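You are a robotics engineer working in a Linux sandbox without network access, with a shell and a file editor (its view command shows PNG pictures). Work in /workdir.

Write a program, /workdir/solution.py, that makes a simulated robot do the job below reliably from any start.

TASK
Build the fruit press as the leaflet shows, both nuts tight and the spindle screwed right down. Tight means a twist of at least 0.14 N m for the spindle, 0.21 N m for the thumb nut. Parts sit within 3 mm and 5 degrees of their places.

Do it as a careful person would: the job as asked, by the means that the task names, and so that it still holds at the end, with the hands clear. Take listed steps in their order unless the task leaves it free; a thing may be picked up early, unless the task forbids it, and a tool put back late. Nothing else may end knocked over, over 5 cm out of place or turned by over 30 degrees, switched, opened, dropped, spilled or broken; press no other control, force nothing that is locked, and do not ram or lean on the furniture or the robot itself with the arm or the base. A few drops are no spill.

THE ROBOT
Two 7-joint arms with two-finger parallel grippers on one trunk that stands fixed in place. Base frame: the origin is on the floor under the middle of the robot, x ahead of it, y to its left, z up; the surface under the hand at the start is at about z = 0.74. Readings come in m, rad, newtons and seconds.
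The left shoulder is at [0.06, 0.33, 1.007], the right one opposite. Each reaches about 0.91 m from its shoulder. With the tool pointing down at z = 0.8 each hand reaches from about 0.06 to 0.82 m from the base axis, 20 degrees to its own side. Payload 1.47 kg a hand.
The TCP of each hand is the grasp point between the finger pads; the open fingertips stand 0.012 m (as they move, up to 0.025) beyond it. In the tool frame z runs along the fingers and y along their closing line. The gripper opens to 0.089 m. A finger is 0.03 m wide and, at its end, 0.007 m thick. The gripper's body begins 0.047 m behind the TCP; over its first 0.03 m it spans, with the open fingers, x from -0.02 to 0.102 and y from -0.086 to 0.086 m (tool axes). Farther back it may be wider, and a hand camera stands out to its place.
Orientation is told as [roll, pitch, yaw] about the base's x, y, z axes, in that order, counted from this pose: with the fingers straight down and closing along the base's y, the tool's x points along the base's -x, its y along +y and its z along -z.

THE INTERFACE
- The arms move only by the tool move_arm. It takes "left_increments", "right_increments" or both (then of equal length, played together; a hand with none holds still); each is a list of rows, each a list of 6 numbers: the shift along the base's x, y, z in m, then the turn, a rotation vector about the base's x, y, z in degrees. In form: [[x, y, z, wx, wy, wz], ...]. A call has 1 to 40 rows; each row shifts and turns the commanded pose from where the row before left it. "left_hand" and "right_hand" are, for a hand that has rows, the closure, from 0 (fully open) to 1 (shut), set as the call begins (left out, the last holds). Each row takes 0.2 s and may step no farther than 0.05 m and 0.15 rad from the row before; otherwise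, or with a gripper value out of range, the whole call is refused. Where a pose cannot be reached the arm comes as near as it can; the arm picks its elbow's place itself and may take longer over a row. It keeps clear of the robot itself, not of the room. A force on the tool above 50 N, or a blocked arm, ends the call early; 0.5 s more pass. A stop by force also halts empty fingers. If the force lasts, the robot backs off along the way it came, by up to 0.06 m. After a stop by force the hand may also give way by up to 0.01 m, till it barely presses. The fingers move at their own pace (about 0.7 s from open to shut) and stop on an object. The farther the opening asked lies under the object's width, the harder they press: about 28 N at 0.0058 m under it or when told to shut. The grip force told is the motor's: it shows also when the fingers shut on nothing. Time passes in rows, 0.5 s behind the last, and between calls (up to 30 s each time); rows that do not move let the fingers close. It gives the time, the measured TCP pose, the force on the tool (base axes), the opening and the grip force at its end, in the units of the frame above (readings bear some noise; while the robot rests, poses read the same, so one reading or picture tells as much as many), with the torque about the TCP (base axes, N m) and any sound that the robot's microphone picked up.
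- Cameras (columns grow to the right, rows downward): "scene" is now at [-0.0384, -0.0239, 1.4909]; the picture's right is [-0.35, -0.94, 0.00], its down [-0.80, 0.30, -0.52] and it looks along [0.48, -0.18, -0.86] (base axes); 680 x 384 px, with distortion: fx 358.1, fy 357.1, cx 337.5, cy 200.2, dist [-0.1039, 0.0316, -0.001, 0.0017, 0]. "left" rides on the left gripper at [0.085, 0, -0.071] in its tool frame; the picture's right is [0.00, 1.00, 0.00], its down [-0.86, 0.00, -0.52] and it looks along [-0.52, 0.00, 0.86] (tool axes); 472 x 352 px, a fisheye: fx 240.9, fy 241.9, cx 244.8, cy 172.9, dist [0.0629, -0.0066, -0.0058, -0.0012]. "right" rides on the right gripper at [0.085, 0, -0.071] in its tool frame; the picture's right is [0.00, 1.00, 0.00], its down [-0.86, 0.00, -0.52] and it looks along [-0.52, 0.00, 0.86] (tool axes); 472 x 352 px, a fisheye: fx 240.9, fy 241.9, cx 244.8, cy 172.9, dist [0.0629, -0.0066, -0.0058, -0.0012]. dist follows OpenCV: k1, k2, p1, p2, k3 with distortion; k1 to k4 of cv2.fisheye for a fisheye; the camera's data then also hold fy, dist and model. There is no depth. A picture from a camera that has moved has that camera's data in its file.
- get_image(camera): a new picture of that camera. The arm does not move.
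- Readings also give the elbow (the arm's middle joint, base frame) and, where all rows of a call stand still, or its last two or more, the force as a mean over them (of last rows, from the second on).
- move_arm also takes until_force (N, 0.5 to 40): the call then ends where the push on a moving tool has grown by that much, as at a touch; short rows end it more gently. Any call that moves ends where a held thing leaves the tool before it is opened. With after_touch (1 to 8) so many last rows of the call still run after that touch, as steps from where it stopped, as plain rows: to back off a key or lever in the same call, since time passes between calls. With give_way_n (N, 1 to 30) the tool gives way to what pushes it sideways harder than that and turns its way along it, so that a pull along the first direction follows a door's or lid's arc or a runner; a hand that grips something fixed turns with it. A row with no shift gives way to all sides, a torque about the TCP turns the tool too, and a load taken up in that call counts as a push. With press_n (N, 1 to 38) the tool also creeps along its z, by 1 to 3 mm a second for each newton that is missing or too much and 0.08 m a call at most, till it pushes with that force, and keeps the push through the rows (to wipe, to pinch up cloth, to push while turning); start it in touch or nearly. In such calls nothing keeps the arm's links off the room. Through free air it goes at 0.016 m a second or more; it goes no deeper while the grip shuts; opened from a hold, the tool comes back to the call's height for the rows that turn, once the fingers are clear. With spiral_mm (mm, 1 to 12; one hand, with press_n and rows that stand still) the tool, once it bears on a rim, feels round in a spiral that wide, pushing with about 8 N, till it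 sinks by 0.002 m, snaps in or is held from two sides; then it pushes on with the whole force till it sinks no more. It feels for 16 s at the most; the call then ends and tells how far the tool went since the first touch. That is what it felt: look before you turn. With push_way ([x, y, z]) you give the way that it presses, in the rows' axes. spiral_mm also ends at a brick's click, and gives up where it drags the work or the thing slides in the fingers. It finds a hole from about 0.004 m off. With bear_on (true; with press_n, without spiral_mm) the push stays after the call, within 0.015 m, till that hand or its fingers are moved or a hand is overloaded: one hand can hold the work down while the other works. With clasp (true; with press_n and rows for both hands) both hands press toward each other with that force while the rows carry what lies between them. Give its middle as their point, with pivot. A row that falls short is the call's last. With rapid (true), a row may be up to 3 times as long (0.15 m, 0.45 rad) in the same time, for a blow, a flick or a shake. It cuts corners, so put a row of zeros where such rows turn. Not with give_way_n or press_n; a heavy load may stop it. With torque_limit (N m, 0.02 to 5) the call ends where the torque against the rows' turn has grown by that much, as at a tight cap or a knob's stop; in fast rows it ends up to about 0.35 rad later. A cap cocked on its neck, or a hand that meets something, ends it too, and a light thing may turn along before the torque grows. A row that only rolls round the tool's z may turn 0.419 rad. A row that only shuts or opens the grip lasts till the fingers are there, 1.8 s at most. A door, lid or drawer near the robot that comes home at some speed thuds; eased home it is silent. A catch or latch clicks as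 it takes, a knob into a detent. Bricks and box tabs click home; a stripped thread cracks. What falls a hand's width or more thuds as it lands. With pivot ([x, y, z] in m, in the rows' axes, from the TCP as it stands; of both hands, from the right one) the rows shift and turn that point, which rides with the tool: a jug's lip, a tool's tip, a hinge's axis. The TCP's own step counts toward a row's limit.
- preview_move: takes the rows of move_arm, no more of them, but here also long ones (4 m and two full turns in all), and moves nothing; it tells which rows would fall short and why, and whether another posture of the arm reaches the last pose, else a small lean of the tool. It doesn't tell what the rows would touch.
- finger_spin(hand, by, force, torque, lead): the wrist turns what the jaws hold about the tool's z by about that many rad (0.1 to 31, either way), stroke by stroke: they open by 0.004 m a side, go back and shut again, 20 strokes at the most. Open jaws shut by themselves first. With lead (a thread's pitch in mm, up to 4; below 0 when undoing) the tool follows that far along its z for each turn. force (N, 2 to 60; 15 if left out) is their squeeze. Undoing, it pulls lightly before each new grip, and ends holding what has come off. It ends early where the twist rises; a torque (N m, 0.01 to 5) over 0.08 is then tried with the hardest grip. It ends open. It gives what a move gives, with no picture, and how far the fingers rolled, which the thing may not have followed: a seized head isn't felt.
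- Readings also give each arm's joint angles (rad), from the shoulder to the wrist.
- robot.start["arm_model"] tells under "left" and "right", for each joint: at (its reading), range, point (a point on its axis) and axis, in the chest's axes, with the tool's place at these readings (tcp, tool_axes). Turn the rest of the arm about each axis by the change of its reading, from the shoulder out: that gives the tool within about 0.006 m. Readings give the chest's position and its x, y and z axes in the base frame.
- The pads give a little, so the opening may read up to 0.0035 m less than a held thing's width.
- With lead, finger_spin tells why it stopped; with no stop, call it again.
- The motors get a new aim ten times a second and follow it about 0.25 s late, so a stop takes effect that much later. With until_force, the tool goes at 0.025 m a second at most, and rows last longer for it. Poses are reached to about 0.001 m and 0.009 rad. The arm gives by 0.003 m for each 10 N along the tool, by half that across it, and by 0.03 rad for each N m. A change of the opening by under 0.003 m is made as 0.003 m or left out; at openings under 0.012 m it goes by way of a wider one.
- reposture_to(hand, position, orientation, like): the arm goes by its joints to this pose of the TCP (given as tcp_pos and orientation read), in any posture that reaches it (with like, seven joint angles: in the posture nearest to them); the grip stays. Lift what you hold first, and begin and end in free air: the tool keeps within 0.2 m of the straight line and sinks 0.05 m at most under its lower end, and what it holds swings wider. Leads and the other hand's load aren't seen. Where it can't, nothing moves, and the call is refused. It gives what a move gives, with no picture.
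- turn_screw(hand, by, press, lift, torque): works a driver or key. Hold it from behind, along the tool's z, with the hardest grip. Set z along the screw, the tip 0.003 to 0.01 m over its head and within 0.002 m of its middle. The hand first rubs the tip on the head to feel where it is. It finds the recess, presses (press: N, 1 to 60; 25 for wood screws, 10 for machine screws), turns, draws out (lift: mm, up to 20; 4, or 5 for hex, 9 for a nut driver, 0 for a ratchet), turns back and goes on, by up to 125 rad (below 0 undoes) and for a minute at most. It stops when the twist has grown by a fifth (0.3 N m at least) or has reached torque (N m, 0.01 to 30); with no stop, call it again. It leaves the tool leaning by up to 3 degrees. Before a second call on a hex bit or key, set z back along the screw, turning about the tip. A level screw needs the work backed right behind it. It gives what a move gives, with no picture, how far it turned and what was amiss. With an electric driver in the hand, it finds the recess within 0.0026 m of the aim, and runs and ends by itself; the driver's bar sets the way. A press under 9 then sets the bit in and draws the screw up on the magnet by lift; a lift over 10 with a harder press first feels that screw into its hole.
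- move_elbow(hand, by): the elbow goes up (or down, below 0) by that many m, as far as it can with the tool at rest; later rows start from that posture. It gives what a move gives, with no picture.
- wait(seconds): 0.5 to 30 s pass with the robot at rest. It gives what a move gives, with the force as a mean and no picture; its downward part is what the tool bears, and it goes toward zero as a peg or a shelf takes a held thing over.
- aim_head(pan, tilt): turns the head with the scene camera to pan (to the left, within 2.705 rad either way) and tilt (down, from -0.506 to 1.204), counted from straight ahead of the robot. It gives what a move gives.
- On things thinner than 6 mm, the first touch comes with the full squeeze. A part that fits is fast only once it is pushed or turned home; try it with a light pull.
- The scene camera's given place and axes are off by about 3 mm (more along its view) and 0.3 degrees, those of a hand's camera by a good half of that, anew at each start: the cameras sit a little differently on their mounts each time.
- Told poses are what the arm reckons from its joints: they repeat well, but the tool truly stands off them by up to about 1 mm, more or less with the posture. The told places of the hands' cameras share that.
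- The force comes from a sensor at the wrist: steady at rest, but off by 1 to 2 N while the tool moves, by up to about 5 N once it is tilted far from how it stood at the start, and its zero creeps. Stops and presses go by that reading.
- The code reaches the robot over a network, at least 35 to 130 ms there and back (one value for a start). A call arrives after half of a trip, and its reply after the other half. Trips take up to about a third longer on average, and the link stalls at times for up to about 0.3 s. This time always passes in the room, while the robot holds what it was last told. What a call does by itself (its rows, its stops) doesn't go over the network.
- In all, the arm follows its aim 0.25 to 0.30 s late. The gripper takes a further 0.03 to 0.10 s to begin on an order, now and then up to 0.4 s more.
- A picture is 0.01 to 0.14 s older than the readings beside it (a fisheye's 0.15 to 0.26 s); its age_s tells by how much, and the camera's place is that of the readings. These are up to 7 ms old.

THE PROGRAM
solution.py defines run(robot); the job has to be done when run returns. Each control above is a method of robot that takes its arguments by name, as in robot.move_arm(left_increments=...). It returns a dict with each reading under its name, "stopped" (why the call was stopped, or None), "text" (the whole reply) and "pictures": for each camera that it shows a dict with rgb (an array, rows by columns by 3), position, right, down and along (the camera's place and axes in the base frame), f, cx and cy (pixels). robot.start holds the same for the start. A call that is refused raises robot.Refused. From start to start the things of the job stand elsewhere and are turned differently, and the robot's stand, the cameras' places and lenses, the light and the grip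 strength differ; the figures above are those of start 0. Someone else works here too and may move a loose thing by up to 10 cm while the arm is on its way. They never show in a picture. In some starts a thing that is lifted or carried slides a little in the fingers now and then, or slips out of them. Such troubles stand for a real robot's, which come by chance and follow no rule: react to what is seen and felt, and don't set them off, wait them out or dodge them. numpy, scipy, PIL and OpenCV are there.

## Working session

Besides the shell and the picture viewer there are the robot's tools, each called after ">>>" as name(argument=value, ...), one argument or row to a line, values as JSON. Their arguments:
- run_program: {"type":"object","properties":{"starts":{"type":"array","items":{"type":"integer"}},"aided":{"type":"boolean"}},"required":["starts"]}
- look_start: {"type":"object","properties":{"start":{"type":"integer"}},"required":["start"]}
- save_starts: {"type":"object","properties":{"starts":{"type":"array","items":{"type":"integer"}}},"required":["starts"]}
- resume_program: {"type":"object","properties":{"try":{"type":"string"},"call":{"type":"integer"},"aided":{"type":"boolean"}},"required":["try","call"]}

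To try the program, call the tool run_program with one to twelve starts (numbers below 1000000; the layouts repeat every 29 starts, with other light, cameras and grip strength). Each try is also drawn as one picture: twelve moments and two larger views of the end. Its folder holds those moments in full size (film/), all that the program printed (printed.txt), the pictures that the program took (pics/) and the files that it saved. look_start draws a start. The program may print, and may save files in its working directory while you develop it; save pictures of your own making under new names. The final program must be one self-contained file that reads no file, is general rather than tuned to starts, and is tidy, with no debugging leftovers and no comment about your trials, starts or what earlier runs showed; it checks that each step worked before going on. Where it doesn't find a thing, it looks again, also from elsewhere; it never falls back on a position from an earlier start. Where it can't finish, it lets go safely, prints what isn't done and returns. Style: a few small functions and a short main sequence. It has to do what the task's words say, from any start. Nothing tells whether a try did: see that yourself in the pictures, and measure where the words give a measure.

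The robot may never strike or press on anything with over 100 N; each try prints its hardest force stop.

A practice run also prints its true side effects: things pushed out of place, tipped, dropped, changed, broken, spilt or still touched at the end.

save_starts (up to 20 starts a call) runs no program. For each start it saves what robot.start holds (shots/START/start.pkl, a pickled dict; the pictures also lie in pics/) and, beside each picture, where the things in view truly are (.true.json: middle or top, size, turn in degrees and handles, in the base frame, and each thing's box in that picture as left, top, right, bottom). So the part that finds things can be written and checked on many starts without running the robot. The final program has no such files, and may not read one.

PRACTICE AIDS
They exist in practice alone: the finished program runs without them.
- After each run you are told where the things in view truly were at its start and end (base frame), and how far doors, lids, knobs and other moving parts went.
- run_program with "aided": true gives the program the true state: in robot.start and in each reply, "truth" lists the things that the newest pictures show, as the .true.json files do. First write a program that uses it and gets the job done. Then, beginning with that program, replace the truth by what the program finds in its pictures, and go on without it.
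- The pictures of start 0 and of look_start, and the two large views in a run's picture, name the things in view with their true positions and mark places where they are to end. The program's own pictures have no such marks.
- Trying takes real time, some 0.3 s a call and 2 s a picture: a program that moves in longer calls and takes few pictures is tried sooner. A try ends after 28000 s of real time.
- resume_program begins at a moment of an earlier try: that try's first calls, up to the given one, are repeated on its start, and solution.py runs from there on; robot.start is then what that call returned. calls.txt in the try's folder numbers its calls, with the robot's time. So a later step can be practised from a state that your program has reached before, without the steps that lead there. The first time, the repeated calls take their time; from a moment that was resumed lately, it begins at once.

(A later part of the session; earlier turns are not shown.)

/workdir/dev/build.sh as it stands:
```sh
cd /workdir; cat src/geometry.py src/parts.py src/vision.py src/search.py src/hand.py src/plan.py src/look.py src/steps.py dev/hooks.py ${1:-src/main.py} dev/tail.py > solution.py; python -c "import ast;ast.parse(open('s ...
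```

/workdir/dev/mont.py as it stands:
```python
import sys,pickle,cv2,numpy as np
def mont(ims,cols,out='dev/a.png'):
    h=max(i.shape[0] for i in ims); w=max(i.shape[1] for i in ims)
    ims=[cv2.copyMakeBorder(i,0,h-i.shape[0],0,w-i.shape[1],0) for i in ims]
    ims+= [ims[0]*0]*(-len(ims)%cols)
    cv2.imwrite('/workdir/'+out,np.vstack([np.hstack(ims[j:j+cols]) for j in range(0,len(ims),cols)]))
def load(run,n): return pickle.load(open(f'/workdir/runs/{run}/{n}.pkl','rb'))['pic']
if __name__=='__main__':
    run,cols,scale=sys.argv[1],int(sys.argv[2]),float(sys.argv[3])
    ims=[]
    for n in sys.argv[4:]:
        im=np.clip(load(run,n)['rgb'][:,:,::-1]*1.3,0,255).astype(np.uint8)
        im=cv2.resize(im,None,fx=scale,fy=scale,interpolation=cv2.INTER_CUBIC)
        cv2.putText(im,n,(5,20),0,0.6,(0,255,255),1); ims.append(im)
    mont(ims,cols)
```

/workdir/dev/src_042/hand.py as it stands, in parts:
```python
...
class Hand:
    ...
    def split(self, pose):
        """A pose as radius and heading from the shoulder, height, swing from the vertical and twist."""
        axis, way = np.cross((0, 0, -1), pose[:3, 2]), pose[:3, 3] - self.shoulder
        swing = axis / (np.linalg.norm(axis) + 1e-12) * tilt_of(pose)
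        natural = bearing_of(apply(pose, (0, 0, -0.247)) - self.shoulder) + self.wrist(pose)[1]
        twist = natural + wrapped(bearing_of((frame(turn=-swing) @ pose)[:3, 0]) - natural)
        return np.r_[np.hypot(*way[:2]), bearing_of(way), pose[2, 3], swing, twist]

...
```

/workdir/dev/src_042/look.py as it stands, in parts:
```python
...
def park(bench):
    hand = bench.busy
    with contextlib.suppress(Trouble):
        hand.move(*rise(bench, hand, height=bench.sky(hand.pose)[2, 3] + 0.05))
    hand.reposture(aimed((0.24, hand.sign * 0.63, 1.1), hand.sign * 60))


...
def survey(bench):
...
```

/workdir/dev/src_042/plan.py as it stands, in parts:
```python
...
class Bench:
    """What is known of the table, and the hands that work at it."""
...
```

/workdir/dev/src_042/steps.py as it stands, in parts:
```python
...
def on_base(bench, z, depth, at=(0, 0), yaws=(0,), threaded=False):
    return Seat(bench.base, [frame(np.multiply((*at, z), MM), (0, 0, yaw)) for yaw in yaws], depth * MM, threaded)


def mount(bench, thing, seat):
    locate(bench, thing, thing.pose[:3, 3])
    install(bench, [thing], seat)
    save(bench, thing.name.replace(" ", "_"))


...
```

>>> run_program(
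  starts=[136,137,138,139,140,141,142,143,144,145,146,147],
)

```text
start 136: the program ran to its end; ended at 1617 s after 753 calls; force stops 0; side effects: none; picture: runs/043_start136/film.png
truly, at the start (base frame, m): stave middle [0.461, 0.087, 0.801], turned -66.0 degrees; stave middle [0.541, 0.085, 0.801], turned -66.0 degrees; stave middle [0.502, -0.006, 0.801], turned -66.0 degrees; stave middle [0.568, 0.023, 0.801], turned -66.0 degrees; stave middle [0.513, 0.148, 0.801], turned -66.0 degrees; stave middle [0.489, 0.025, 0.801], turned -66.0 degrees; stave middle [0.582, -0.008, 0.801], turned -66.0 degrees; stave middle [0.516, -0.037, 0.801], turned -66.0 degrees; stave middle [0.527, 0.116, 0.801], turned -66.0 degrees; stave middle [0.448, 0.119, 0.801], turned -66.0 degrees; stave middle [0.555, 0.054, 0.801], turned -66.0 degrees; stave middle [0.475, 0.056, 0.801], turned -66.0 degrees; black hoop middle [0.314, 0.179, 0.749], turned -101.0 degrees; red top hoop middle [0.5, -0.347, 0.75], turned 114.0 degrees; pressing plate middle [0.611, -0.525, 0.761], turned -92.0 degrees; pressing block middle [0.325, -0.614, 0.806], turned -41.0 degrees
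truly, at the end (base frame, m): stave middle [0.388, -0.073, 0.829], turned 31.0 degrees; stave middle [0.442, -0.073, 0.829], turned 150.0 degrees; stave middle [0.388, -0.168, 0.829], turned 149.0 degrees; stave middle [0.463, -0.092, 0.829], turned -60.0 degrees; stave middle [0.415, -0.066, 0.829], turned 0.0 degrees; stave middle [0.367, -0.148, 0.829], turned 120.0 degrees; stave middle [0.415, -0.175, 0.829], turned -1.0 degrees; stave middle [0.361, -0.12, 0.829], turned -90.0 degrees; stave middle [0.47, -0.12, 0.829], turned -90.0 degrees; stave middle [0.443, -0.168, 0.829], turned -150.0 degrees; stave middle [0.463, -0.147, 0.829], turned -120.0 degrees; stave middle [0.368, -0.093, 0.829], turned 60.0 degrees; black hoop middle [0.416, -0.12, 0.799], turned 179.0 degrees; red top hoop middle [0.417, -0.122, 0.877], turned 180.0 degrees; pressing plate middle [0.416, -0.12, 0.795], turned -47.0 degrees; pressing block middle [0.416, -0.121, 0.854], turned 34.0 degrees

start 137: the program ran to its end; ended at 1698 s after 803 calls; force stops 0; side effects: none; picture: runs/043_start137/film.png
truly, at the start (base frame, m): stave middle [0.462, 0.115, 0.801], turned -77.0 degrees; stave middle [0.539, 0.098, 0.801], turned -77.0 degrees; stave middle [0.484, 0.016, 0.801], turned -77.0 degrees; stave middle [0.554, 0.032, 0.801], turned -77.0 degrees; stave middle [0.524, 0.164, 0.801], turned -77.0 degrees; stave middle [0.477, 0.049, 0.801], turned -77.0 degrees; stave middle [0.562, -0.002, 0.801], turned -77.0 degrees; stave middle [0.492, -0.018, 0.801], turned -77.0 degrees; stave middle [0.532, 0.131, 0.801], turned -77.0 degrees; stave middle [0.454, 0.148, 0.801], turned -77.0 degrees; stave middle [0.547, 0.065, 0.801], turned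 -77.0 degrees; stave middle [0.469, 0.082, 0.801], turned -77.0 degrees; black hoop middle [0.334, 0.176, 0.749], turned -84.0 degrees; red top hoop middle [0.508, -0.384, 0.75], turned 144.0 degrees; pressing plate middle [0.248, -0.601, 0.761], turned -18.0 degrees; pressing block middle [0.523, -0.189, 0.806], turned -97.0 degrees
truly, at the end (base frame, m): stave middle [0.388, -0.073, 0.829], turned 31.0 degrees; stave middle [0.442, -0.072, 0.829], turned 150.0 degrees; stave middle [0.368, -0.147, 0.829], turned 120.0 degrees; stave middle [0.463, -0.092, 0.829], turned -61.0 degrees; stave middle [0.415, -0.065, 0.829], turned 1.0 degrees; stave middle [0.361, -0.12, 0.829], turned 90.0 degrees; stave middle [0.415, -0.174, 0.829], turned -1.0 degrees; stave middle [0.388, -0.167, 0.829], turned 149.0 degrees; stave middle [0.47, -0.12, 0.829], turned -90.0 degrees; stave middle [0.443, -0.168, 0.829], turned -150.0 degrees; stave middle [0.463, -0.147, 0.829], turned -120.0 degrees; stave middle [0.368, -0.093, 0.829], turned 60.0 degrees; black hoop middle [0.416, -0.12, 0.799], turned 180.0 degrees; red top hoop middle [0.416, -0.119, 0.877], turned -180.0 degrees; pressing plate middle [0.416, -0.12, 0.795], turned 73.0 degrees; pressing block middle [0.416, -0.12, 0.854], turned -82.0 degrees

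start 138: the program ran to its end; ended at 2033 s after 916 calls; force stops 0; side effects: none; picture: runs/043_start138/film.png
truly, at the start (base frame, m): stave middle [0.63, 0.152, 0.801], turned -100.0 degrees; stave middle [0.695, 0.106, 0.801], turned -100.0 degrees; stave middle [0.613, 0.051, 0.801], turned -100.0 degrees; stave middle [0.684, 0.039, 0.801], turned -100.0 degrees; stave middle [0.707, 0.173, 0.801], turned -100.0 degrees; stave middle [0.619, 0.085, 0.801], turned -100.0 degrees; stave middle [0.678, 0.006, 0.801], turned -100.0 degrees; stave middle [0.607, 0.018, 0.801], turned -100.0 degrees; stave middle [0.701, 0.14, 0.801], turned -100.0 degrees; stave middle [0.636, 0.185, 0.801], turned -100.0 degrees; stave middle [0.69, 0.073, 0.801], turned -100.0 degrees; stave middle [0.624, 0.118, 0.801], turned -100.0 degrees; black hoop middle [0.436, 0.06, 0.749], turned -85.0 degrees; red top hoop middle [0.665, -0.463, 0.75], turned -83.0 degrees; pressing plate middle [0.536, -0.721, 0.761], turned -148.0 degrees; pressing block middle [0.649, -0.692, 0.806], turned 175.0 degrees
truly, at the end (base frame, m): stave middle [0.538, -0.267, 0.829], turned 150.0 degrees; stave middle [0.517, -0.248, 0.829], turned -61.0 degrees; stave middle [0.62, -0.22, 0.829], turned -90.0 degrees; stave middle [0.613, -0.192, 0.829], turned -60.0 degrees; stave middle [0.592, -0.268, 0.829], turned -150.0 degrees; stave middle [0.593, -0.172, 0.829], turned 150.0 degrees; stave middle [0.565, -0.165, 0.829], turned 0.0 degrees; stave middle [0.565, -0.275, 0.829], turned 0.0 degrees; stave middle [0.538, -0.172, 0.829], turned 30.0 degrees; stave middle [0.518, -0.193, 0.829], turned 60.0 degrees; stave middle [0.51, -0.22, 0.829],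 turned -90.0 degrees; black hoop middle [0.566, -0.221, 0.799], turned 180.0 degrees; red top hoop middle [0.566, -0.221, 0.877], turned 0.0 degrees; pressing plate middle [0.565, -0.22, 0.795], turned -89.0 degrees; pressing block middle [0.565, -0.22, 0.854], turned -140.0 degrees; crossbar middle [0.565, -0.22, 0.932], turned -90.0 degrees
thumb nut: the grip has failed
spindle: the grip has failed

start 139: the program ran to its end; ended at 2518 s after 1122 calls; force stops 0; side effects: none; picture: runs/043_start139/film.png
truly, at the start (base frame, m): stave middle [0.515, 0.013, 0.801], turned -88.0 degrees; stave middle [0.588, -0.019, 0.801], turned -88.0 degrees; stave middle [0.519, -0.089, 0.801], turned -88.0 degrees; stave middle [0.591, -0.087, 0.801], turned -88.0 degrees; stave middle [0.585, 0.049, 0.801], turned -88.0 degrees; stave middle [0.517, -0.055, 0.801], turned -88.0 degrees; stave middle [0.592, -0.121, 0.801], turned -88.0 degrees; stave middle [0.52, -0.123, 0.801], turned -88.0 degrees; stave middle [0.587, 0.015, 0.801], turned -88.0 degrees; stave middle [0.513, 0.046, 0.801], turned -88.0 degrees; stave middle [0.589, -0.053, 0.801], turned -88.0 degrees; stave middle [0.516, -0.021, 0.801], turned -88.0 degrees; black hoop middle [0.323, 0.081, 0.749], turned 89.0 degrees; red top hoop middle [0.461, -0.457, 0.75], turned 168.0 degrees; pressing plate middle [0.508, -0.662, 0.761], turned -11.0 degrees; pressing block middle [0.661, -0.493, 0.806], turned -127.0 degrees
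truly, at the end (base frame, m): stave middle [0.462, -0.192, 0.829], turned 120.0 degrees; stave middle [0.443, -0.172, 0.829], turned 150.0 degrees; stave middle [0.361, -0.22, 0.829], turned -90.0 degrees; stave middle [0.47, -0.22, 0.829], turned -91.0 degrees; stave middle [0.415, -0.166, 0.829], turned 1.0 degrees; stave middle [0.368, -0.248, 0.829], turned -60.0 degrees; stave middle [0.443, -0.268, 0.829], turned -150.0 degrees; stave middle [0.368, -0.193, 0.829], turned -120.0 degrees; stave middle [0.388, -0.268, 0.829], turned -31.0 degrees; stave middle [0.415, -0.275, 0.829], turned 0.0 degrees; stave middle [0.463, -0.247, 0.829], turned -121.0 degrees; stave middle [0.388, -0.173, 0.829], turned 32.0 degrees; black hoop middle [0.415, -0.22, 0.799], turned -1.0 degrees; red top hoop middle [0.417, -0.222, 0.877], turned 179.0 degrees; pressing plate middle [0.417, -0.22, 0.795], turned 30.0 degrees; pressing block middle [0.417, -0.22, 0.854], turned -97.0 degrees
stave: it has slipped out of the fingers
stave: it is not as it was left
stave: the grip has failed
spindle: it is not as it was left
Stopped at the step 'spindle': the spindle is nowhere to be seen. Not done: spindle.

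start 140: the program ran to its end; ended at 1837 s after 853 calls; force stops 0; side effects: none; picture: runs/043_start140/film.png
truly, at the start (base frame, m): stave middle [0.511, 0.142, 0.801], turned -66.0 degrees; stave middle [0.591, 0.14, 0.801], turned -66.0 degrees; stave middle [0.552, 0.049, 0.801], turned -66.0 degrees; stave middle [0.618, 0.077, 0.801], turned -66.0 degrees; stave middle [0.564, 0.202, 0.801], turned -66.0 degrees; stave middle [0.539, 0.08, 0.801], turned -66.0 degrees; stave middle [0.632, 0.046, 0.801], turned -66.0 degrees; stave middle [0.566, 0.017, 0.801], turned -66.0 degrees; stave middle [0.577, 0.171, 0.801], turned -66.0 degrees; stave middle [0.498, 0.173, 0.801], turned -66.0 degrees; stave middle [0.605, 0.109, 0.801], turned -66.0 degrees; stave middle [0.525, 0.111, 0.801], turned -66.0 degrees; black hoop middle [0.353, 0.169, 0.749], turned -98.0 degrees; red top hoop middle [0.58, -0.297, 0.75], turned 88.0 degrees; pressing plate middle [0.625, -0.454, 0.761], turned 12.0 degrees; pressing block middle [0.442, -0.341, 0.806], turned 123.0 degrees
truly, at the end (base frame, m): stave middle [0.52, -0.12, 0.829], turned -91.0 degrees; stave middle [0.41, -0.12, 0.829], turned -90.0 degrees; stave middle [0.417, -0.092, 0.829], turned -121.0 degrees; stave middle [0.513, -0.093, 0.829], turned 120.0 degrees; stave middle [0.438, -0.167, 0.829], turned -30.0 degrees; stave middle [0.493, -0.168, 0.829], turned -151.0 degrees; stave middle [0.465, -0.175, 0.829], turned 0.0 degrees; stave middle [0.437, -0.072, 0.829], turned -151.0 degrees; stave middle [0.418, -0.148, 0.829], turned -59.0 degrees; stave middle [0.465, -0.065, 0.829], turned 0.0 degrees; stave middle [0.513, -0.147, 0.829], turned -121.0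 degrees; stave middle [0.493, -0.072, 0.829], turned 150.0 degrees; black hoop middle [0.465, -0.119, 0.799], turned -180.0 degrees; red top hoop middle [0.465, -0.119, 0.877], turned 180.0 degrees; pressing plate middle [0.466, -0.119, 0.795], turned 43.0 degrees; pressing block middle [0.466, -0.118, 0.854], turned 153.0 degrees
plate: it is not where it was
black hoop: it has slipped out of the fingers

start 141: the program ran to its end; ended at 1918 s after 679 calls; force stops 0; side effects: none; picture: runs/043_start141/film.png
truly, at the start (base frame, m): stave middle [0.472, 0.124, 0.801], turned -73.0 degrees; stave middle [0.551, 0.113, 0.801], turned -73.0 degrees; stave middle [0.502, 0.027, 0.801], turned -73.0 degrees; stave middle [0.571, 0.048, 0.801], turned -73.0 degrees; stave middle [0.531, 0.178, 0.801], turned -73.0 degrees; stave middle [0.492, 0.059, 0.801], turned -73.0 degrees; stave middle [0.581, 0.015, 0.801], turned -73.0 degrees; stave middle [0.512, -0.006, 0.801], turned -73.0 degrees; stave middle [0.541, 0.145, 0.801], turned -73.0 degrees; stave middle [0.462, 0.157, 0.801], turned -73.0 degrees; stave middle [0.561, 0.08, 0.801], turned -73.0 degrees; stave middle [0.482, 0.092, 0.801], turned -73.0 degrees; black hoop middle [0.326, 0.166, 0.749], turned -77.0 degrees; red top hoop middle [0.461, -0.357, 0.75], turned 42.0 degrees; pressing plate middle [0.434, -0.623, 0.761], turned -165.0 degrees; pressing block middle [0.626, -0.557, 0.806], turned -52.0 degrees
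truly, at the end (base frame, m): stave middle [0.472, 0.124, 0.801], turned -73.0 degrees; stave middle [0.551, 0.113, 0.801], turned -73.0 degrees; stave middle [0.502, 0.027, 0.801], turned -73.0 degrees; stave middle [0.571, 0.048, 0.801], turned -73.0 degrees; stave middle [0.531, 0.178, 0.801], turned -73.0 degrees; stave middle [0.492, 0.059, 0.801], turned -73.0 degrees; stave middle [0.581, 0.015, 0.801], turned -73.0 degrees; stave middle [0.512, -0.006, 0.801], turned -73.0 degrees; stave middle [0.541, 0.145, 0.801], turned -73.0 degrees; stave middle [0.462, 0.157, 0.801], turned -73.0 degrees; stave middle [0.561, 0.08, 0.801], turned -73.0 degrees; stave middle [0.482, 0.092, 0.801], turned -73.0 degrees; black hoop middle [0.326, 0.166, 0.749], turned -77.0 degrees; red top hoop middle [0.461, -0.357, 0.75], turned 42.0 degrees; pressing plate middle [0.415, -0.169, 0.795], turned -91.0 degrees; pressing block middle [0.376, -0.287, 0.791], turned -10.0 degrees
block: it has slipped out of the fingers
block: it is not as it was left
block: it is not as it was left
block: it is lost
block: it is lost
block: it is lost
block: it is lost
block: it is lost
block: it is lost
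Stopped at the step 'block': it is lost. Not done: block, staves, black hoop, setting the staves upright, red hoop, crossbar, first thumb nut, second thumb nut, spindle.

start 142: the program ran to its end; ended at 1719 s after 799 calls; force stops 0; side effects: none; picture: runs/043_start142/film.png
truly, at the start (base frame, m): stave middle [0.533, 0.025, 0.801], turned -88.0 degrees; stave middle [0.606, -0.006, 0.801], turned -88.0 degrees; stave middle [0.536, -0.077, 0.801], turned -88.0 degrees; stave middle [0.608, -0.074, 0.801], turned -88.0 degrees; stave middle [0.604, 0.062, 0.801], turned -88.0 degrees; stave middle [0.535, -0.043, 0.801], turned -88.0 degrees; stave middle [0.609, -0.108, 0.801], turned -88.0 degrees; stave middle [0.537, -0.111, 0.801], turned -88.0 degrees; stave middle [0.605, 0.028, 0.801], turned -88.0 degrees; stave middle [0.532, 0.059, 0.801], turned -88.0 degrees; stave middle [0.607, -0.04, 0.801], turned -88.0 degrees; stave middle [0.534, -0.009, 0.801], turned -88.0 degrees; black hoop middle [0.379, 0.001, 0.749], turned -75.0 degrees; red top hoop middle [0.503, -0.49, 0.75], turned 112.0 degrees; pressing plate middle [0.501, -0.721, 0.761], turned 120.0 degrees; pressing block middle [0.66, -0.527, 0.806], turned -175.0 degrees
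truly, at the end (base frame, m): stave middle [0.437, -0.222, 0.829], turned 31.0 degrees; stave middle [0.493, -0.222, 0.829], turned 151.0 degrees; stave middle [0.417, -0.297, 0.829], turned 120.0 degrees; stave middle [0.513, -0.242, 0.829], turned 120.0 degrees; stave middle [0.465, -0.215, 0.829], turned 1.0 degrees; stave middle [0.41, -0.27, 0.829], turned 90.0 degrees; stave middle [0.465, -0.325, 0.829], turned 0.0 degrees; stave middle [0.438, -0.317, 0.829], turned 151.0 degrees; stave middle [0.52, -0.27, 0.829], turned -90.0 degrees; stave middle [0.493, -0.317, 0.829], turned -151.0 degrees; stave middle [0.513, -0.297, 0.829], turned -120.0 degrees; stave middle [0.418, -0.242, 0.829], turned 59.0 degrees; black hoop middle [0.466, -0.27, 0.799], turned 180.0 degrees; red top hoop middle [0.466, -0.27, 0.877], turned 179.0 degrees; pressing plate middle [0.466, -0.27, 0.795], turned -180.0 degrees; pressing block middle [0.466, -0.27, 0.854], turned -151.0 degrees
black hoop: the grip has failed

start 143: the program ran to its end; ended at 1692 s after 782 calls; force stops 0; side effects: none; picture: runs/043_start143/film.png
truly, at the start (base frame, m): stave middle [0.484, 0.008, 0.801], turned -92.0 degrees; stave middle [0.555, -0.029, 0.801], turned -92.0 degrees; stave middle [0.48, -0.094, 0.801], turned -92.0 degrees; stave middle [0.552, -0.097, 0.801], turned -92.0 degrees; stave middle [0.558, 0.039, 0.801], turned -92.0 degrees; stave middle [0.481, -0.06, 0.801], turned -92.0 degrees; stave middle [0.55, -0.131, 0.801], turned -92.0 degrees; stave middle [0.479, -0.128, 0.801], turned -92.0 degrees; stave middle [0.556, 0.005, 0.801], turned -92.0 degrees; stave middle [0.486, 0.042, 0.801], turned -92.0 degrees; stave middle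 [0.553, -0.063, 0.801], turned -92.0 degrees; stave middle [0.483, -0.026, 0.801], turned -92.0 degrees; black hoop middle [0.324, -0.01, 0.749], turned -77.0 degrees; red top hoop middle [0.53, -0.528, 0.75], turned -23.0 degrees; pressing plate middle [0.26, -0.794, 0.761], turned 50.0 degrees; pressing block middle [0.361, -0.689, 0.806], turned -174.0 degrees
truly, at the end (base frame, m): stave middle [0.388, -0.222, 0.829], turned 31.0 degrees; stave middle [0.442, -0.222, 0.829], turned 150.0 degrees; stave middle [0.368, -0.297, 0.829], turned 120.0 degrees; stave middle [0.463, -0.242, 0.829], turned 120.0 degrees; stave middle [0.415, -0.215, 0.829], turned 0.0 degrees; stave middle [0.361, -0.27, 0.829], turned 90.0 degrees; stave middle [0.415, -0.325, 0.829], turned 0.0 degrees; stave middle [0.388, -0.318, 0.829], turned 150.0 degrees; stave middle [0.47, -0.27, 0.829], turned -90.0 degrees; stave middle [0.443, -0.318, 0.829], turned -149.0 degrees; stave middle [0.462, -0.297, 0.829], turned -120.0 degrees; stave middle [0.367, -0.243, 0.829], turned 59.0 degrees; black hoop middle [0.415, -0.27, 0.799], turned 179.0 degrees; red top hoop middle [0.417, -0.271, 0.877], turned 0.0 degrees; pressing plate middle [0.417, -0.27, 0.795], turned 124.0 degrees; pressing block middle [0.417, -0.27, 0.854], turned -112.0 degrees

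start 144: the program ran to its end; ended at 1729 s after 785 calls; force stops 0; side effects: none; picture: runs/043_start144/film.png
truly, at the start (base frame, m): stave middle [0.478, 0.1, 0.801], turned -98.0 degrees; stave middle [0.544, 0.056, 0.801], turned -98.0 degrees; stave middle [0.463, -0.001, 0.801], turned -98.0 degrees; stave middle [0.534, -0.012, 0.801], turned -98.0 degrees; stave middle [0.554, 0.123, 0.801], turned -98.0 degrees; stave middle [0.468, 0.032, 0.801], turned -98.0 degrees; stave middle [0.53, -0.045, 0.801], turned -98.0 degrees; stave middle [0.458, -0.035, 0.801], turned -98.0 degrees; stave middle [0.549, 0.089, 0.801], turned -98.0 degrees; stave middle [0.483, 0.133, 0.801], turned -98.0 degrees; stave middle [0.539, 0.022, 0.801], turned -98.0 degrees; stave middle [0.473, 0.066, 0.801], turned -98.0 degrees; black hoop middle [0.333, 0.069, 0.749], turned -99.0 degrees; red top hoop middle [0.521, -0.445, 0.75], turned 83.0 degrees; pressing plate middle [0.346, -0.648, 0.761], turned 32.0 degrees; pressing block middle [0.471, -0.657, 0.806], turned 91.0 degrees
truly, at the end (base frame, m): stave middle [0.463, -0.192, 0.829], turned 120.0 degrees; stave middle [0.442, -0.173, 0.829], turned 150.0 degrees; stave middle [0.367, -0.247, 0.829], turned 120.0 degrees; stave middle [0.388, -0.173, 0.829], turned -150.0 degrees; stave middle [0.415, -0.166, 0.829], turned 0.0 degrees; stave middle [0.36, -0.22, 0.829], turned 89.0 degrees; stave middle [0.463, -0.247, 0.829], turned -119.0 degrees; stave middle [0.388, -0.267, 0.829], turned 150.0 degrees; stave middle [0.47, -0.22, 0.829], turned -90.0 degrees; stave middle [0.415, -0.275, 0.829], turned 0.0 degrees; stave middle [0.443, -0.267, 0.829], turned -149.0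 degrees; stave middle [0.368, -0.193, 0.829], turned 60.0 degrees; black hoop middle [0.415, -0.219, 0.799], turned -180.0 degrees; red top hoop middle [0.416, -0.222, 0.877], turned 179.0 degrees; pressing plate middle [0.415, -0.219, 0.795], turned 91.0 degrees; pressing block middle [0.415, -0.219, 0.854], turned 151.0 degrees

start 145: the program ran to its end; ended at 1799 s after 804 calls; force stops 0; side effects: none; picture: runs/043_start145/film.png
truly, at the start (base frame, m): stave middle [0.476, 0.187, 0.801], turned -78.0 degrees; stave middle [0.554, 0.168, 0.801], turned -78.0 degrees; stave middle [0.497, 0.087, 0.801], turned -78.0 degrees; stave middle [0.568, 0.101, 0.801], turned -78.0 degrees; stave middle [0.54, 0.234, 0.801], turned -78.0 degrees; stave middle [0.49, 0.12, 0.801], turned -78.0 degrees; stave middle [0.574, 0.068, 0.801], turned -78.0 degrees; stave middle [0.504, 0.053, 0.801], turned -78.0 degrees; stave middle [0.547, 0.201, 0.801], turned -78.0 degrees; stave middle [0.47, 0.22, 0.801], turned -78.0 degrees; stave middle [0.561, 0.135, 0.801], turned -78.0 degrees; stave middle [0.483, 0.153, 0.801], turned -78.0 degrees; black hoop middle [0.301, 0.11, 0.749], turned -82.0 degrees; red top hoop middle [0.475, -0.402, 0.75], turned -84.0 degrees; pressing plate middle [0.332, -0.646, 0.761], turned -139.0 degrees; pressing block middle [0.476, -0.551, 0.806], turned 106.0 degrees
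truly, at the end (base frame, m): stave middle [0.463, -0.093, 0.829], turned -60.0 degrees; stave middle [0.463, -0.147, 0.829], turned -120.0 degrees; stave middle [0.368, -0.148, 0.829], turned -60.0 degrees; stave middle [0.47, -0.12, 0.829], turned -91.0 degrees; stave middle [0.388, -0.072, 0.829], turned 31.0 degrees; stave middle [0.388, -0.168, 0.829], turned -29.0 degrees; stave middle [0.415, -0.175, 0.829], turned 0.0 degrees; stave middle [0.36, -0.12, 0.829], turned -90.0 degrees; stave middle [0.368, -0.092, 0.829], turned -120.0 degrees; stave middle [0.415, -0.065, 0.829], turned 0.0 degrees; stave middle [0.443, -0.072, 0.829], turned 150.0 degrees; stave middle [0.442, -0.167, 0.829], turned -150.0 degrees; black hoop middle [0.415, -0.12, 0.799], turned 0.0 degrees; red top hoop middle [0.415, -0.119, 0.877], turned 0.0 degrees; pressing plate middle [0.414, -0.121, 0.795], turned -64.0 degrees; pressing block middle [0.414, -0.12, 0.854], turned 167.0 degrees

start 146: the program ran to its end; ended at 2538 s after 986 calls; force stops 0; side effects: none; picture: runs/043_start146/film.png
truly, at the start (base frame, m): stave middle [0.481, 0.161, 0.801], turned -76.0 degrees; stave middle [0.559, 0.146, 0.801], turned -76.0 degrees; stave middle [0.506, 0.062, 0.801], turned -76.0 degrees; stave middle [0.576, 0.08, 0.801], turned -76.0 degrees; stave middle [0.542, 0.212, 0.801], turned -76.0 degrees; stave middle [0.498, 0.095, 0.801], turned -76.0 degrees; stave middle [0.584, 0.047, 0.801], turned -76.0 degrees; stave middle [0.514, 0.029, 0.801], turned -76.0 degrees; stave middle [0.551, 0.179, 0.801], turned -76.0 degrees; stave middle [0.473, 0.194, 0.801], turned -76.0 degrees; stave middle [0.567, 0.113, 0.801], turned -76.0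 degrees; stave middle [0.489, 0.128, 0.801], turned -76.0 degrees; black hoop middle [0.308, 0.156, 0.749], turned -83.0 degrees; red top hoop middle [0.451, -0.412, 0.75], turned 11.0 degrees; pressing plate middle [0.393, -0.628, 0.761], turned 90.0 degrees; pressing block middle [0.53, -0.594, 0.806], turned 22.0 degrees
truly, at the end (base frame, m): stave middle [0.387, -0.217, 0.829], turned 149.0 degrees; stave middle [0.462, -0.197, 0.829], turned -121.0 degrees; stave middle [0.462, -0.143, 0.829], turned -60.0 degrees; stave middle [0.47, -0.17, 0.829], turned -90.0 degrees; stave middle [0.36, -0.17, 0.829], turned 90.0 degrees; stave middle [0.387, -0.122, 0.829], turned -150.0 degrees; stave middle [0.415, -0.225, 0.829], turned 0.0 degrees; stave middle [0.367, -0.143, 0.829], turned -120.0 degrees; stave middle [0.368, -0.197, 0.829], turned -60.0 degrees; stave middle [0.415, -0.115, 0.829], turned 0.0 degrees; stave middle [0.443, -0.122, 0.829], turned 150.0 degrees; stave middle [0.442, -0.218, 0.829], turned -151.0 degrees; black hoop middle [0.416, -0.169, 0.799], turned 180.0 degrees; red top hoop middle [0.416, -0.169, 0.877], turned 2.0 degrees; pressing plate middle [0.416, -0.171, 0.795], turned 165.0 degrees; pressing block middle [0.416, -0.171, 0.854], turned 86.0 degrees
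stave: it has slipped out of the fingers
stave: the grip has failed
stave: it is not where it was
stave: the grip has failed
stave: it is not as it was left
stave: the grip has failed
black hoop: it has slipped out of the fingers
thumb nut: it has slipped out of the fingers

start 147: the program ran to its end; ended at 1728 s after 810 calls; force stops 0; side effects: none; picture: runs/043_start147/film.png
truly, at the start (base frame, m): stave middle [0.554, 0.143, 0.801], turned -84.0 degrees; stave middle [0.629, 0.117, 0.801], turned -84.0 degrees; stave middle [0.564, 0.042, 0.801], turned -84.0 degrees; stave middle [0.636, 0.049, 0.801], turned -84.0 degrees; stave middle [0.622, 0.184, 0.801], turned -84.0 degrees; stave middle [0.561, 0.075, 0.801], turned -84.0 degrees; stave middle [0.64, 0.015, 0.801], turned -84.0 degrees; stave middle [0.568, 0.008, 0.801], turned -84.0 degrees; stave middle [0.626, 0.15, 0.801], turned -84.0 degrees; stave middle [0.551, 0.177, 0.801], turned -84.0 degrees; stave middle [0.633, 0.083, 0.801], turned -84.0 degrees; stave middle [0.558, 0.109, 0.801], turned -84.0 degrees; black hoop middle [0.355, 0.218, 0.749], turned -123.0 degrees; red top hoop middle [0.529, -0.385, 0.75], turned -89.0 degrees; pressing plate middle [0.525, -0.627, 0.761], turned -38.0 degrees; pressing block middle [0.306, -0.527, 0.806], turned -169.0 degrees
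truly, at the end (base frame, m): stave middle [0.417, -0.092, 0.829], turned -120.0 degrees; stave middle [0.438, -0.168, 0.829], turned -30.0 degrees; stave middle [0.513, -0.093, 0.829], turned 121.0 degrees; stave middle [0.438, -0.073, 0.829], turned 30.0 degrees; stave middle [0.492, -0.167, 0.829], turned -150.0 degrees; stave middle [0.465, -0.175, 0.829], turned 0.0 degrees; stave middle [0.418, -0.148, 0.829], turned -61.0 degrees; stave middle [0.41, -0.12, 0.829], turned -91.0 degrees; stave middle [0.465, -0.065, 0.829], turned 0.0 degrees; stave middle [0.512, -0.148, 0.829], turned -121.0 degrees; stave middle [0.493, -0.073, 0.829], turned 149.0 degrees; black hoop middle [0.464, -0.121, 0.799], turned 0.0 degrees; red top hoop middle [0.464, -0.119, 0.877], turned 1.0 degrees; pressing plate middle [0.465, -0.119, 0.795], turned 22.0 degrees; pressing block middle [0.465, -0.119, 0.854], turned -93.0 degrees; crossbar middle [0.465, -0.119, 0.932], turned 90.0 degrees
```

```bash
cd /workdir/dev; cat > raw2.py <<'E'
"""usage: raw2.py rundir cols scale n... | lo-hi : raw pictures of a tidy run"""
import sys,glob,os,cv2,numpy as np
from mont import mont
d,cols,scale=sys.argv[1],int(sys.argv[2]),float(sys.argv[3])
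P={int(os.path.basename(f).split('_')[0]):f for f in glob.glob(f'/workdir/runs/{d}/pics/*.png')}
sel=[]
for a in sys.argv[4:]:
    lo,_,hi=a.partition('-'); sel+=[n for n in sorted(P) if int(lo)<=n<=int(hi or lo)]
ims=[]
for n in sel:
    im=cv2.resize(np.clip(cv2.imread(P[n])*1.3,0,255).astype(np.uint8),None,fx=scale,fy=scale,interpolation=cv2.INTER_AREA if scale<1 else cv2.INTER_CUBIC)
    cv2.putText(im,os.path.basename(P[n])[:-4],(3,14),0,0.5,(0,255,255),1); ims.append(im)
mont(ims,cols)
E
ls ../runs/043_start141/pics/*.png | xargs -n1 basename | sed 's/_right.png/r/; s/_left.png/l/' | sort -n | head -70 | tr '\n' ' '; python raw2.py 043_start141 5 0.62 66-175
```

```text
000_scene.png 000l 000r 008r 010r 013r 015r 017r 020r 022r 025r 027r 032r 035r 037r 040r 045r 056r 058r 060r 065r 075r 080r 084r 093r 096r 098r 100r 103r 105r 108r 112r 121r 123r 125r 130r 141r 145r 147r 149r 152r 154r 156r 158r 161r 163r 165r 168r 170r 172r 176r 183r 186r 188r 192r 203r 205r 207r 209r 212r 214r 216r 218r 221r 223r 225r 227r 229r 232r 234r 
```

View /workdir/dev/a.png

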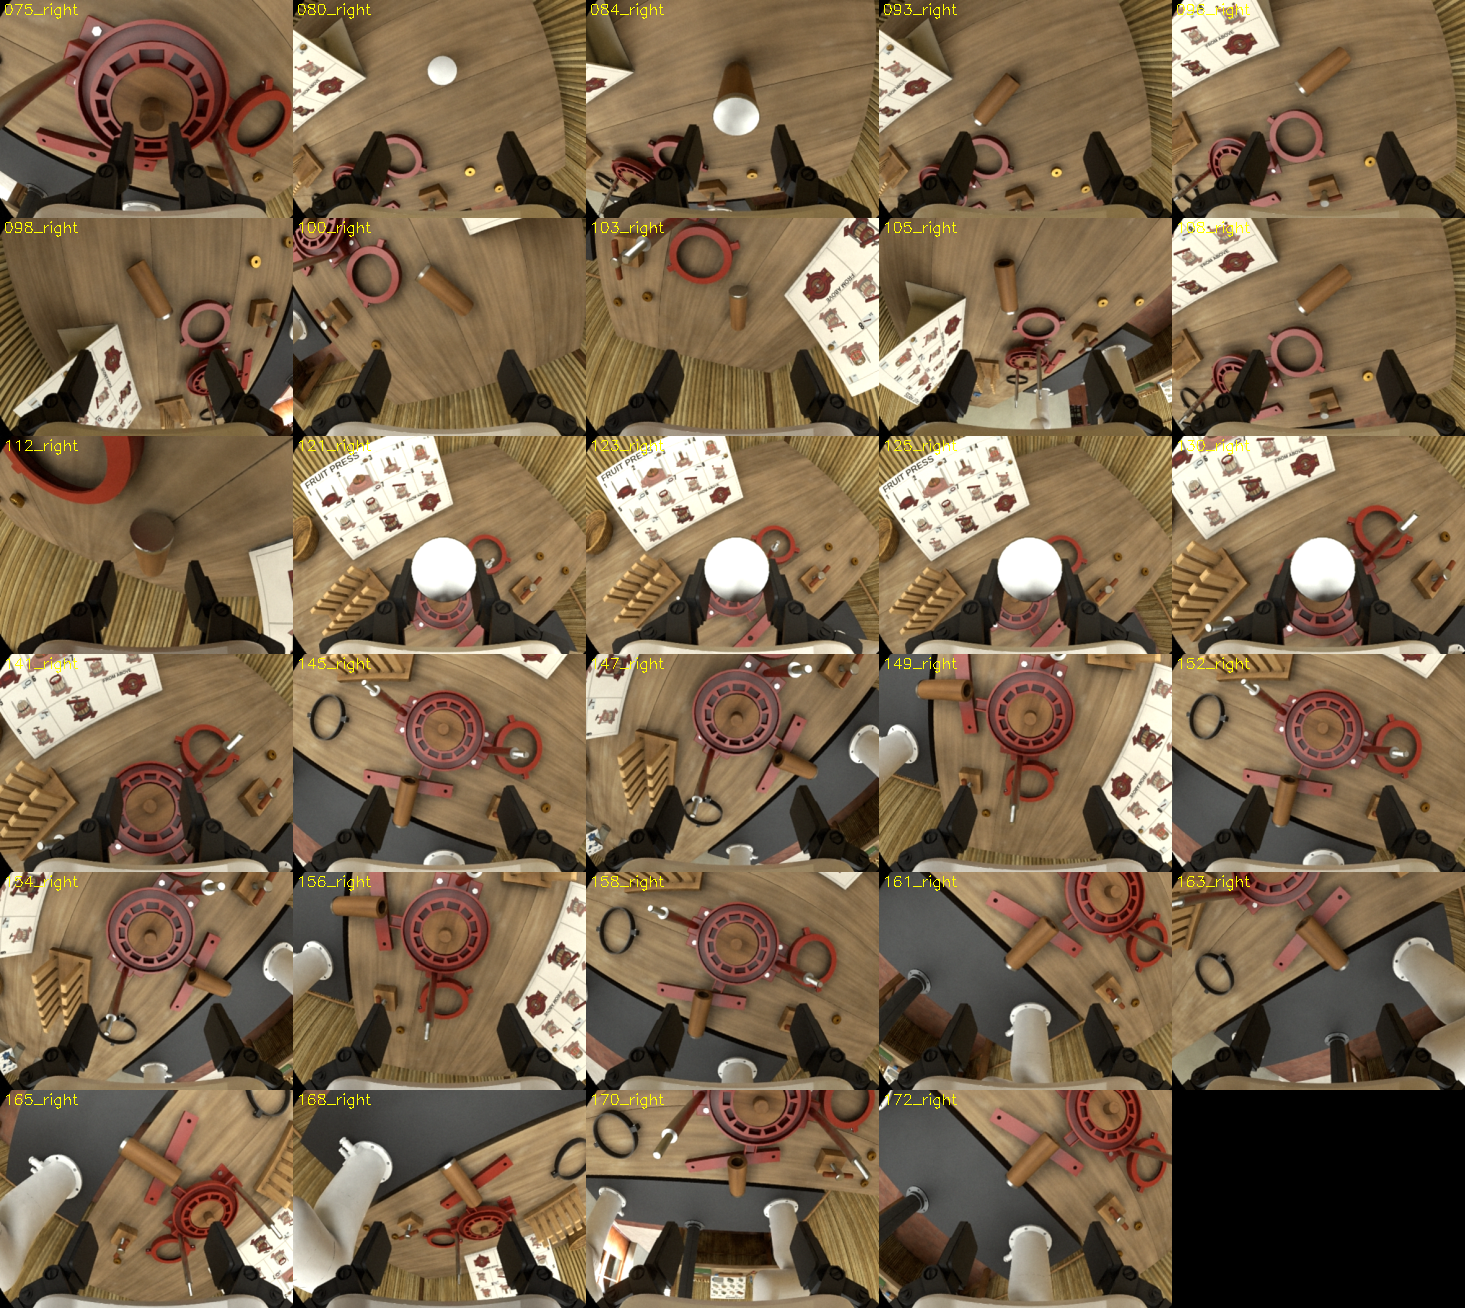

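```bash
cd /workdir/dev; python raw2.py 043_start141 4 0.7 176 183 186 192 203 205 209 214 216 218 221 223; mv a.png b.png; ls ../runs/043_start139/pics/*.png | xargs -n1 basename | sed 's/_right.png/r/; s/_left.png/l/' | sort -n | tail -125 | tr '\n' ' '; grep -n finger_spin ../runs/043_start139/calls.txt | tail -4
```

```text
692l 696l 708l 715r 724r 726r 728r 733r 743r 745r 748r 755r 757r 759r 764r 775r 777r 779r 781r 783r 786r 795r 797r 799r 803r 813r 815r 818r 824r 826r 828r 832r 840r 844r 847r 853r 855r 858r 861r 871r 873r 875r 877r 886r 899r 903r 907r 915r 917r 919r 922r 929r 931r 933r 935r 947r 957r 959r 961r 963r 966r 969r 976r 978r 980r 984r 994r 996r 998r 1000r 1011r 1020r 1029r 1037r 1046r 1055r 1064r 1074r 1083r 1085r 1087r 1089r 1092r 1094r 1098r 1100r 1102r 1104r 1106r 1108r 1110r 1114r 1116r 1118r 1120r 1123r 1125r 1127r 1129r 1131r 1133r 1135r 1137r 1139r 1141r 1143r 1145r 1147r 1149r 1153r 1155r 1157r 1159r 1161r 1165r 1168r 1170r 1172r 1174r 1176r 1178r 1180r 1182r 1184r 1186r 990:990 2162.0 s finger_spin
999:999 2182.3 s finger_spin
1008:1008 2202.9 s finger_spin
1017:1017 2233.9 s finger_spin
```

View /workdir/dev/b.png

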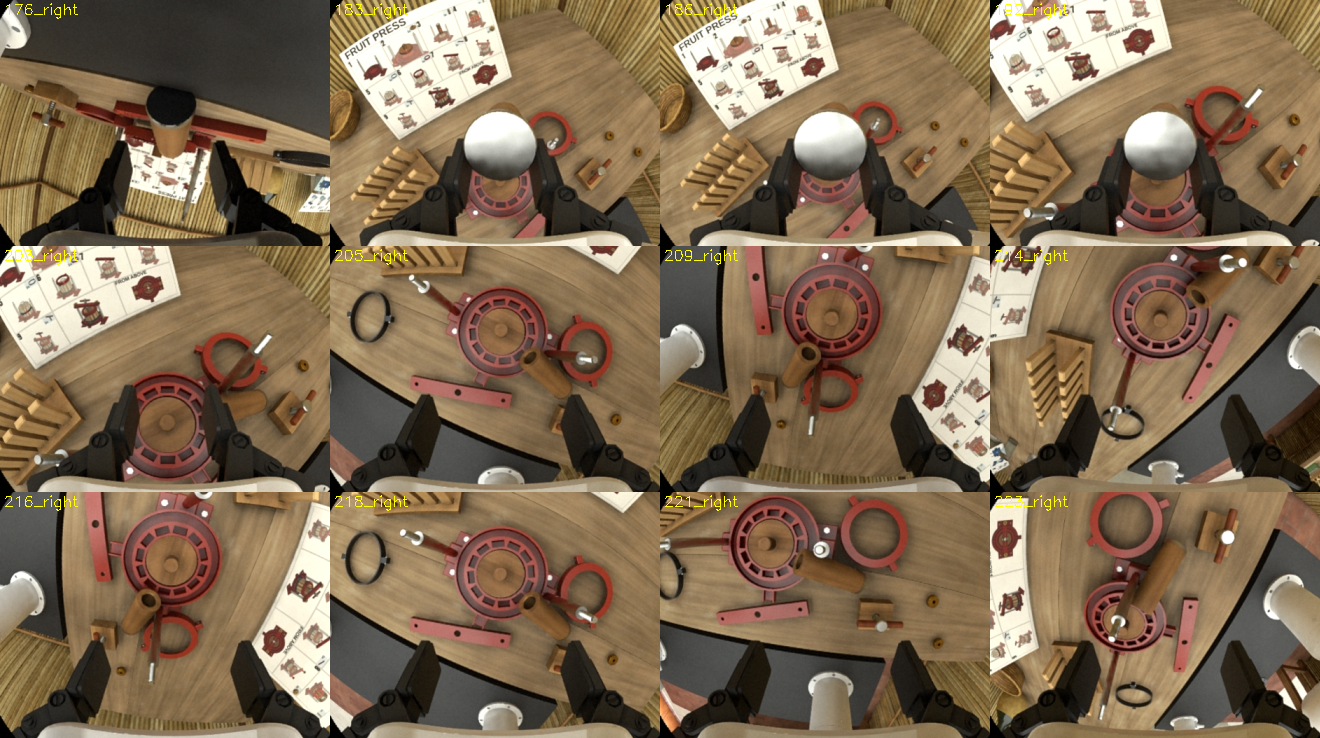

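```bash
cd /workdir/dev; python raw2.py 043_start139 5 0.62 976 984 994 1000 1011 1020 1029 1037 1046 1055 1064 1074 1083 1085 1087 1089 1092 1094 1098 1100; sed -n '935,1030p' ../runs/043_start139/calls.txt | awk '{printf "%s:%s:%s ", $1, $2, substr($4,1,3)}'
```

```text
935:2041.1:mov 936:2041.1:get 937:2044.7:mov 938:2044.8:get 939:2047.3:mov 940:2048.2:mov 941:2049.2:mov 942:2050.2:mov 943:2051.2:mov 944:2052.1:mov 945:2053.9:mov 946:2054.9:mov 947:2062.4:fin 948:2063.4:mov 949:2063.4:get 950:2068.9:mov 951:2069.9:mov 952:2070.9:mov 953:2072.6:mov 954:2073.6:mov 955:2081.7:fin 956:2082.7:mov 957:2082.8:get 958:2088.2:mov 959:2089.2:mov 960:2090.2:mov 961:2091.2:mov 962:2092.9:mov 963:2094.1:mov 964:2102.3:fin 965:2103.3:mov 966:2103.3:get 967:2108.8:mov 968:2109.8:mov 969:2110.8:mov 970:2112.6:mov 971:2113.6:mov 972:2121.4:fin 973:2122.4:mov 974:2122.4:get 975:2127.9:mov 976:2128.9:mov 977:2129.8:mov 978:2130.8:mov 979:2132.7:mov 980:2133.9:mov 981:2141.7:fin 982:2142.7:mov 983:2142.7:get 984:2148.2:mov 985:2149.2:mov 986:2150.2:mov 987:2151.2:mov 988:2152.9:mov 989:2153.9:mov 990:2162.0:fin 991:2163.0:mov 992:2163.1:get 993:2168.5:mov 994:2169.5:mov 995:2170.5:mov 996:2171.4:mov 997:2173.2:mov 998:2174.2:mov 999:2182.3:fin 1000:2183.3:mov 1001:2183.4:get 1002:2188.9:mov 1003:2189.8:mov 1004:2190.8:mov 1005:2191.8:mov 1006:2193.6:mov 1007:2194.7:mov 1008:2202.9:fin 1009:2203.8:mov 1010:2203.9:get 1011:2209.4:mov 1012:2210.3:mov 1013:2211.3:mov 1014:2212.3:mov 1015:2214.1:mov 1016:2215.2:mov 1017:2233.9:fin 1018:2234.9:mov 1019:2235.0:get 1020:2238.1:mov 1021:2238.2:get 1022:2241.0:mov 1023:2241.0:get 1024:2244.6:mov 1025:2244.7:get 1026:2246.9:mov 1027:2250.3:mov 1028:2250.4:get 1029:2253.2:mov 1030:2253.2:get 
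```

View /workdir/dev/a.png

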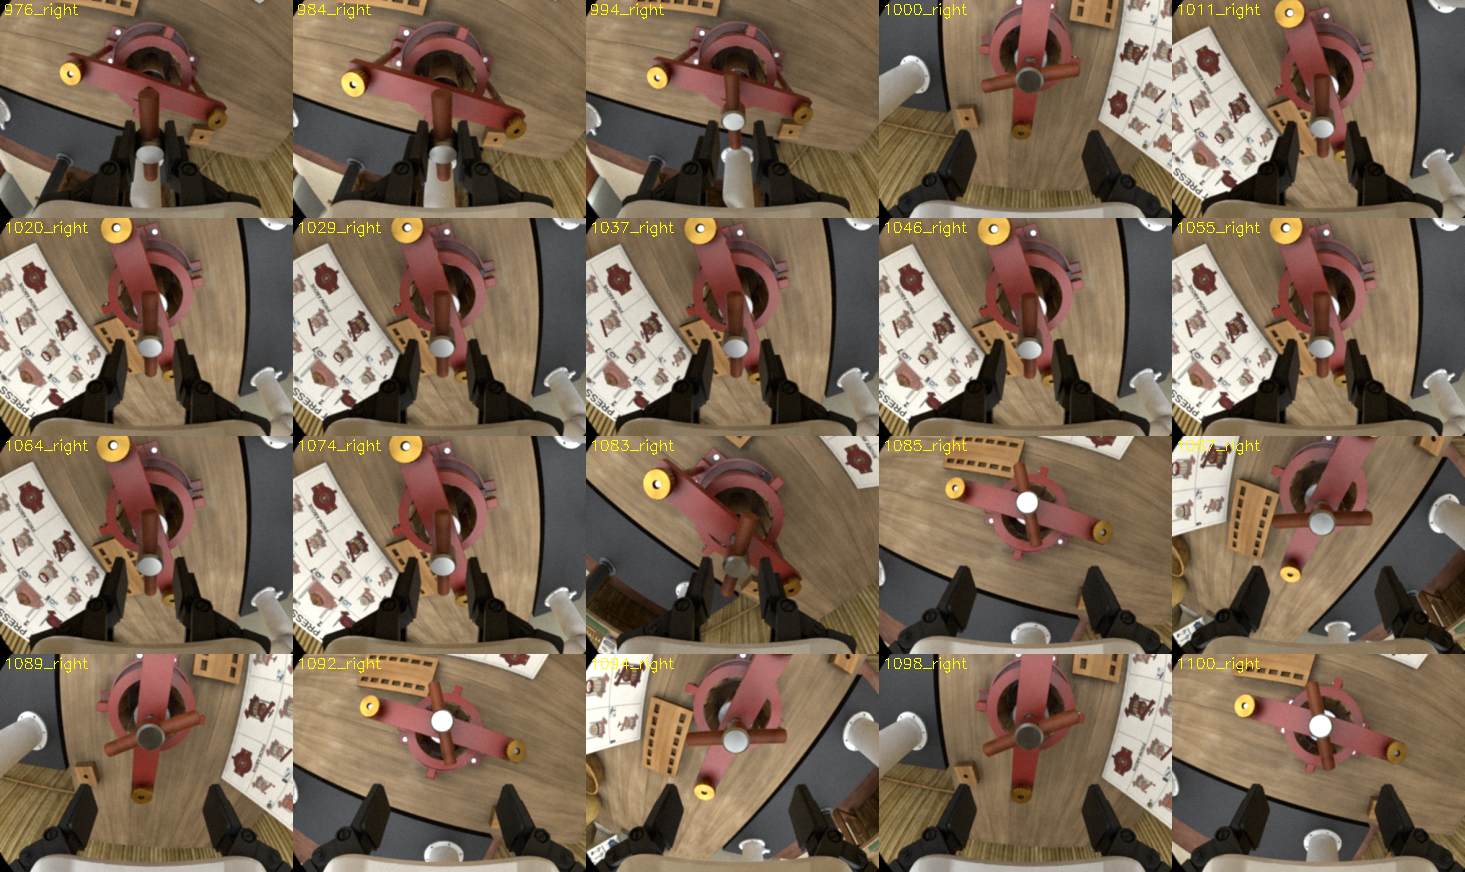

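```bash
cd /workdir; cat > dev/t_blk.py <<'E'


def run(robot):
    bench = Bench(robot)
    survey(bench)
    mount(bench, bench.plate, on_base(bench, 34, 16))
    mount(bench, bench.block, on_base(bench, 48, 28))
    park(bench)
E
sh dev/build.sh dev/t_blk.py && echo built; for d in runs/04[23]_*; do grep finger_spin $d/calls.txt | tail -1 | awk '{print $1}' | while read n; do sed -n "$((n-1)),${n}p" $d/calls.txt | awk 'NR==1{a=$2} NR==2{printf "%.0f ", $2-a}'; done; done; echo; grep -h "spun" runs/033_start60/log.txt | tail -3 | cut -c1-400
```

```text
built
16 21 11 11 12 37 19 14 14 14 17 38 20 11 32 19 20 16 19 14 11 14 14 
 888  1993s spun 3.14 -124.68 182.38 None ['right_moment: [-0.04, -0.07, 0.0]', 'fingers rolled: 3.142', 'strokes: 2']
 895  2012s spun 3.15 -124.97 181.08 None ['right_moment: [-0.03, -0.08, 0.0]', 'fingers rolled: 3.159', 'strokes: 2']
 904  2041s spun 3.15 -36.37 179.58 the twist at the wrist rose to the torque asked for ['right_moment: [-0.04, -0.08, 0.0]', 'fingers rolled: 2.374', 'strokes: 3', 'stopped: the twist at the wrist rose to the torque asked for']
```

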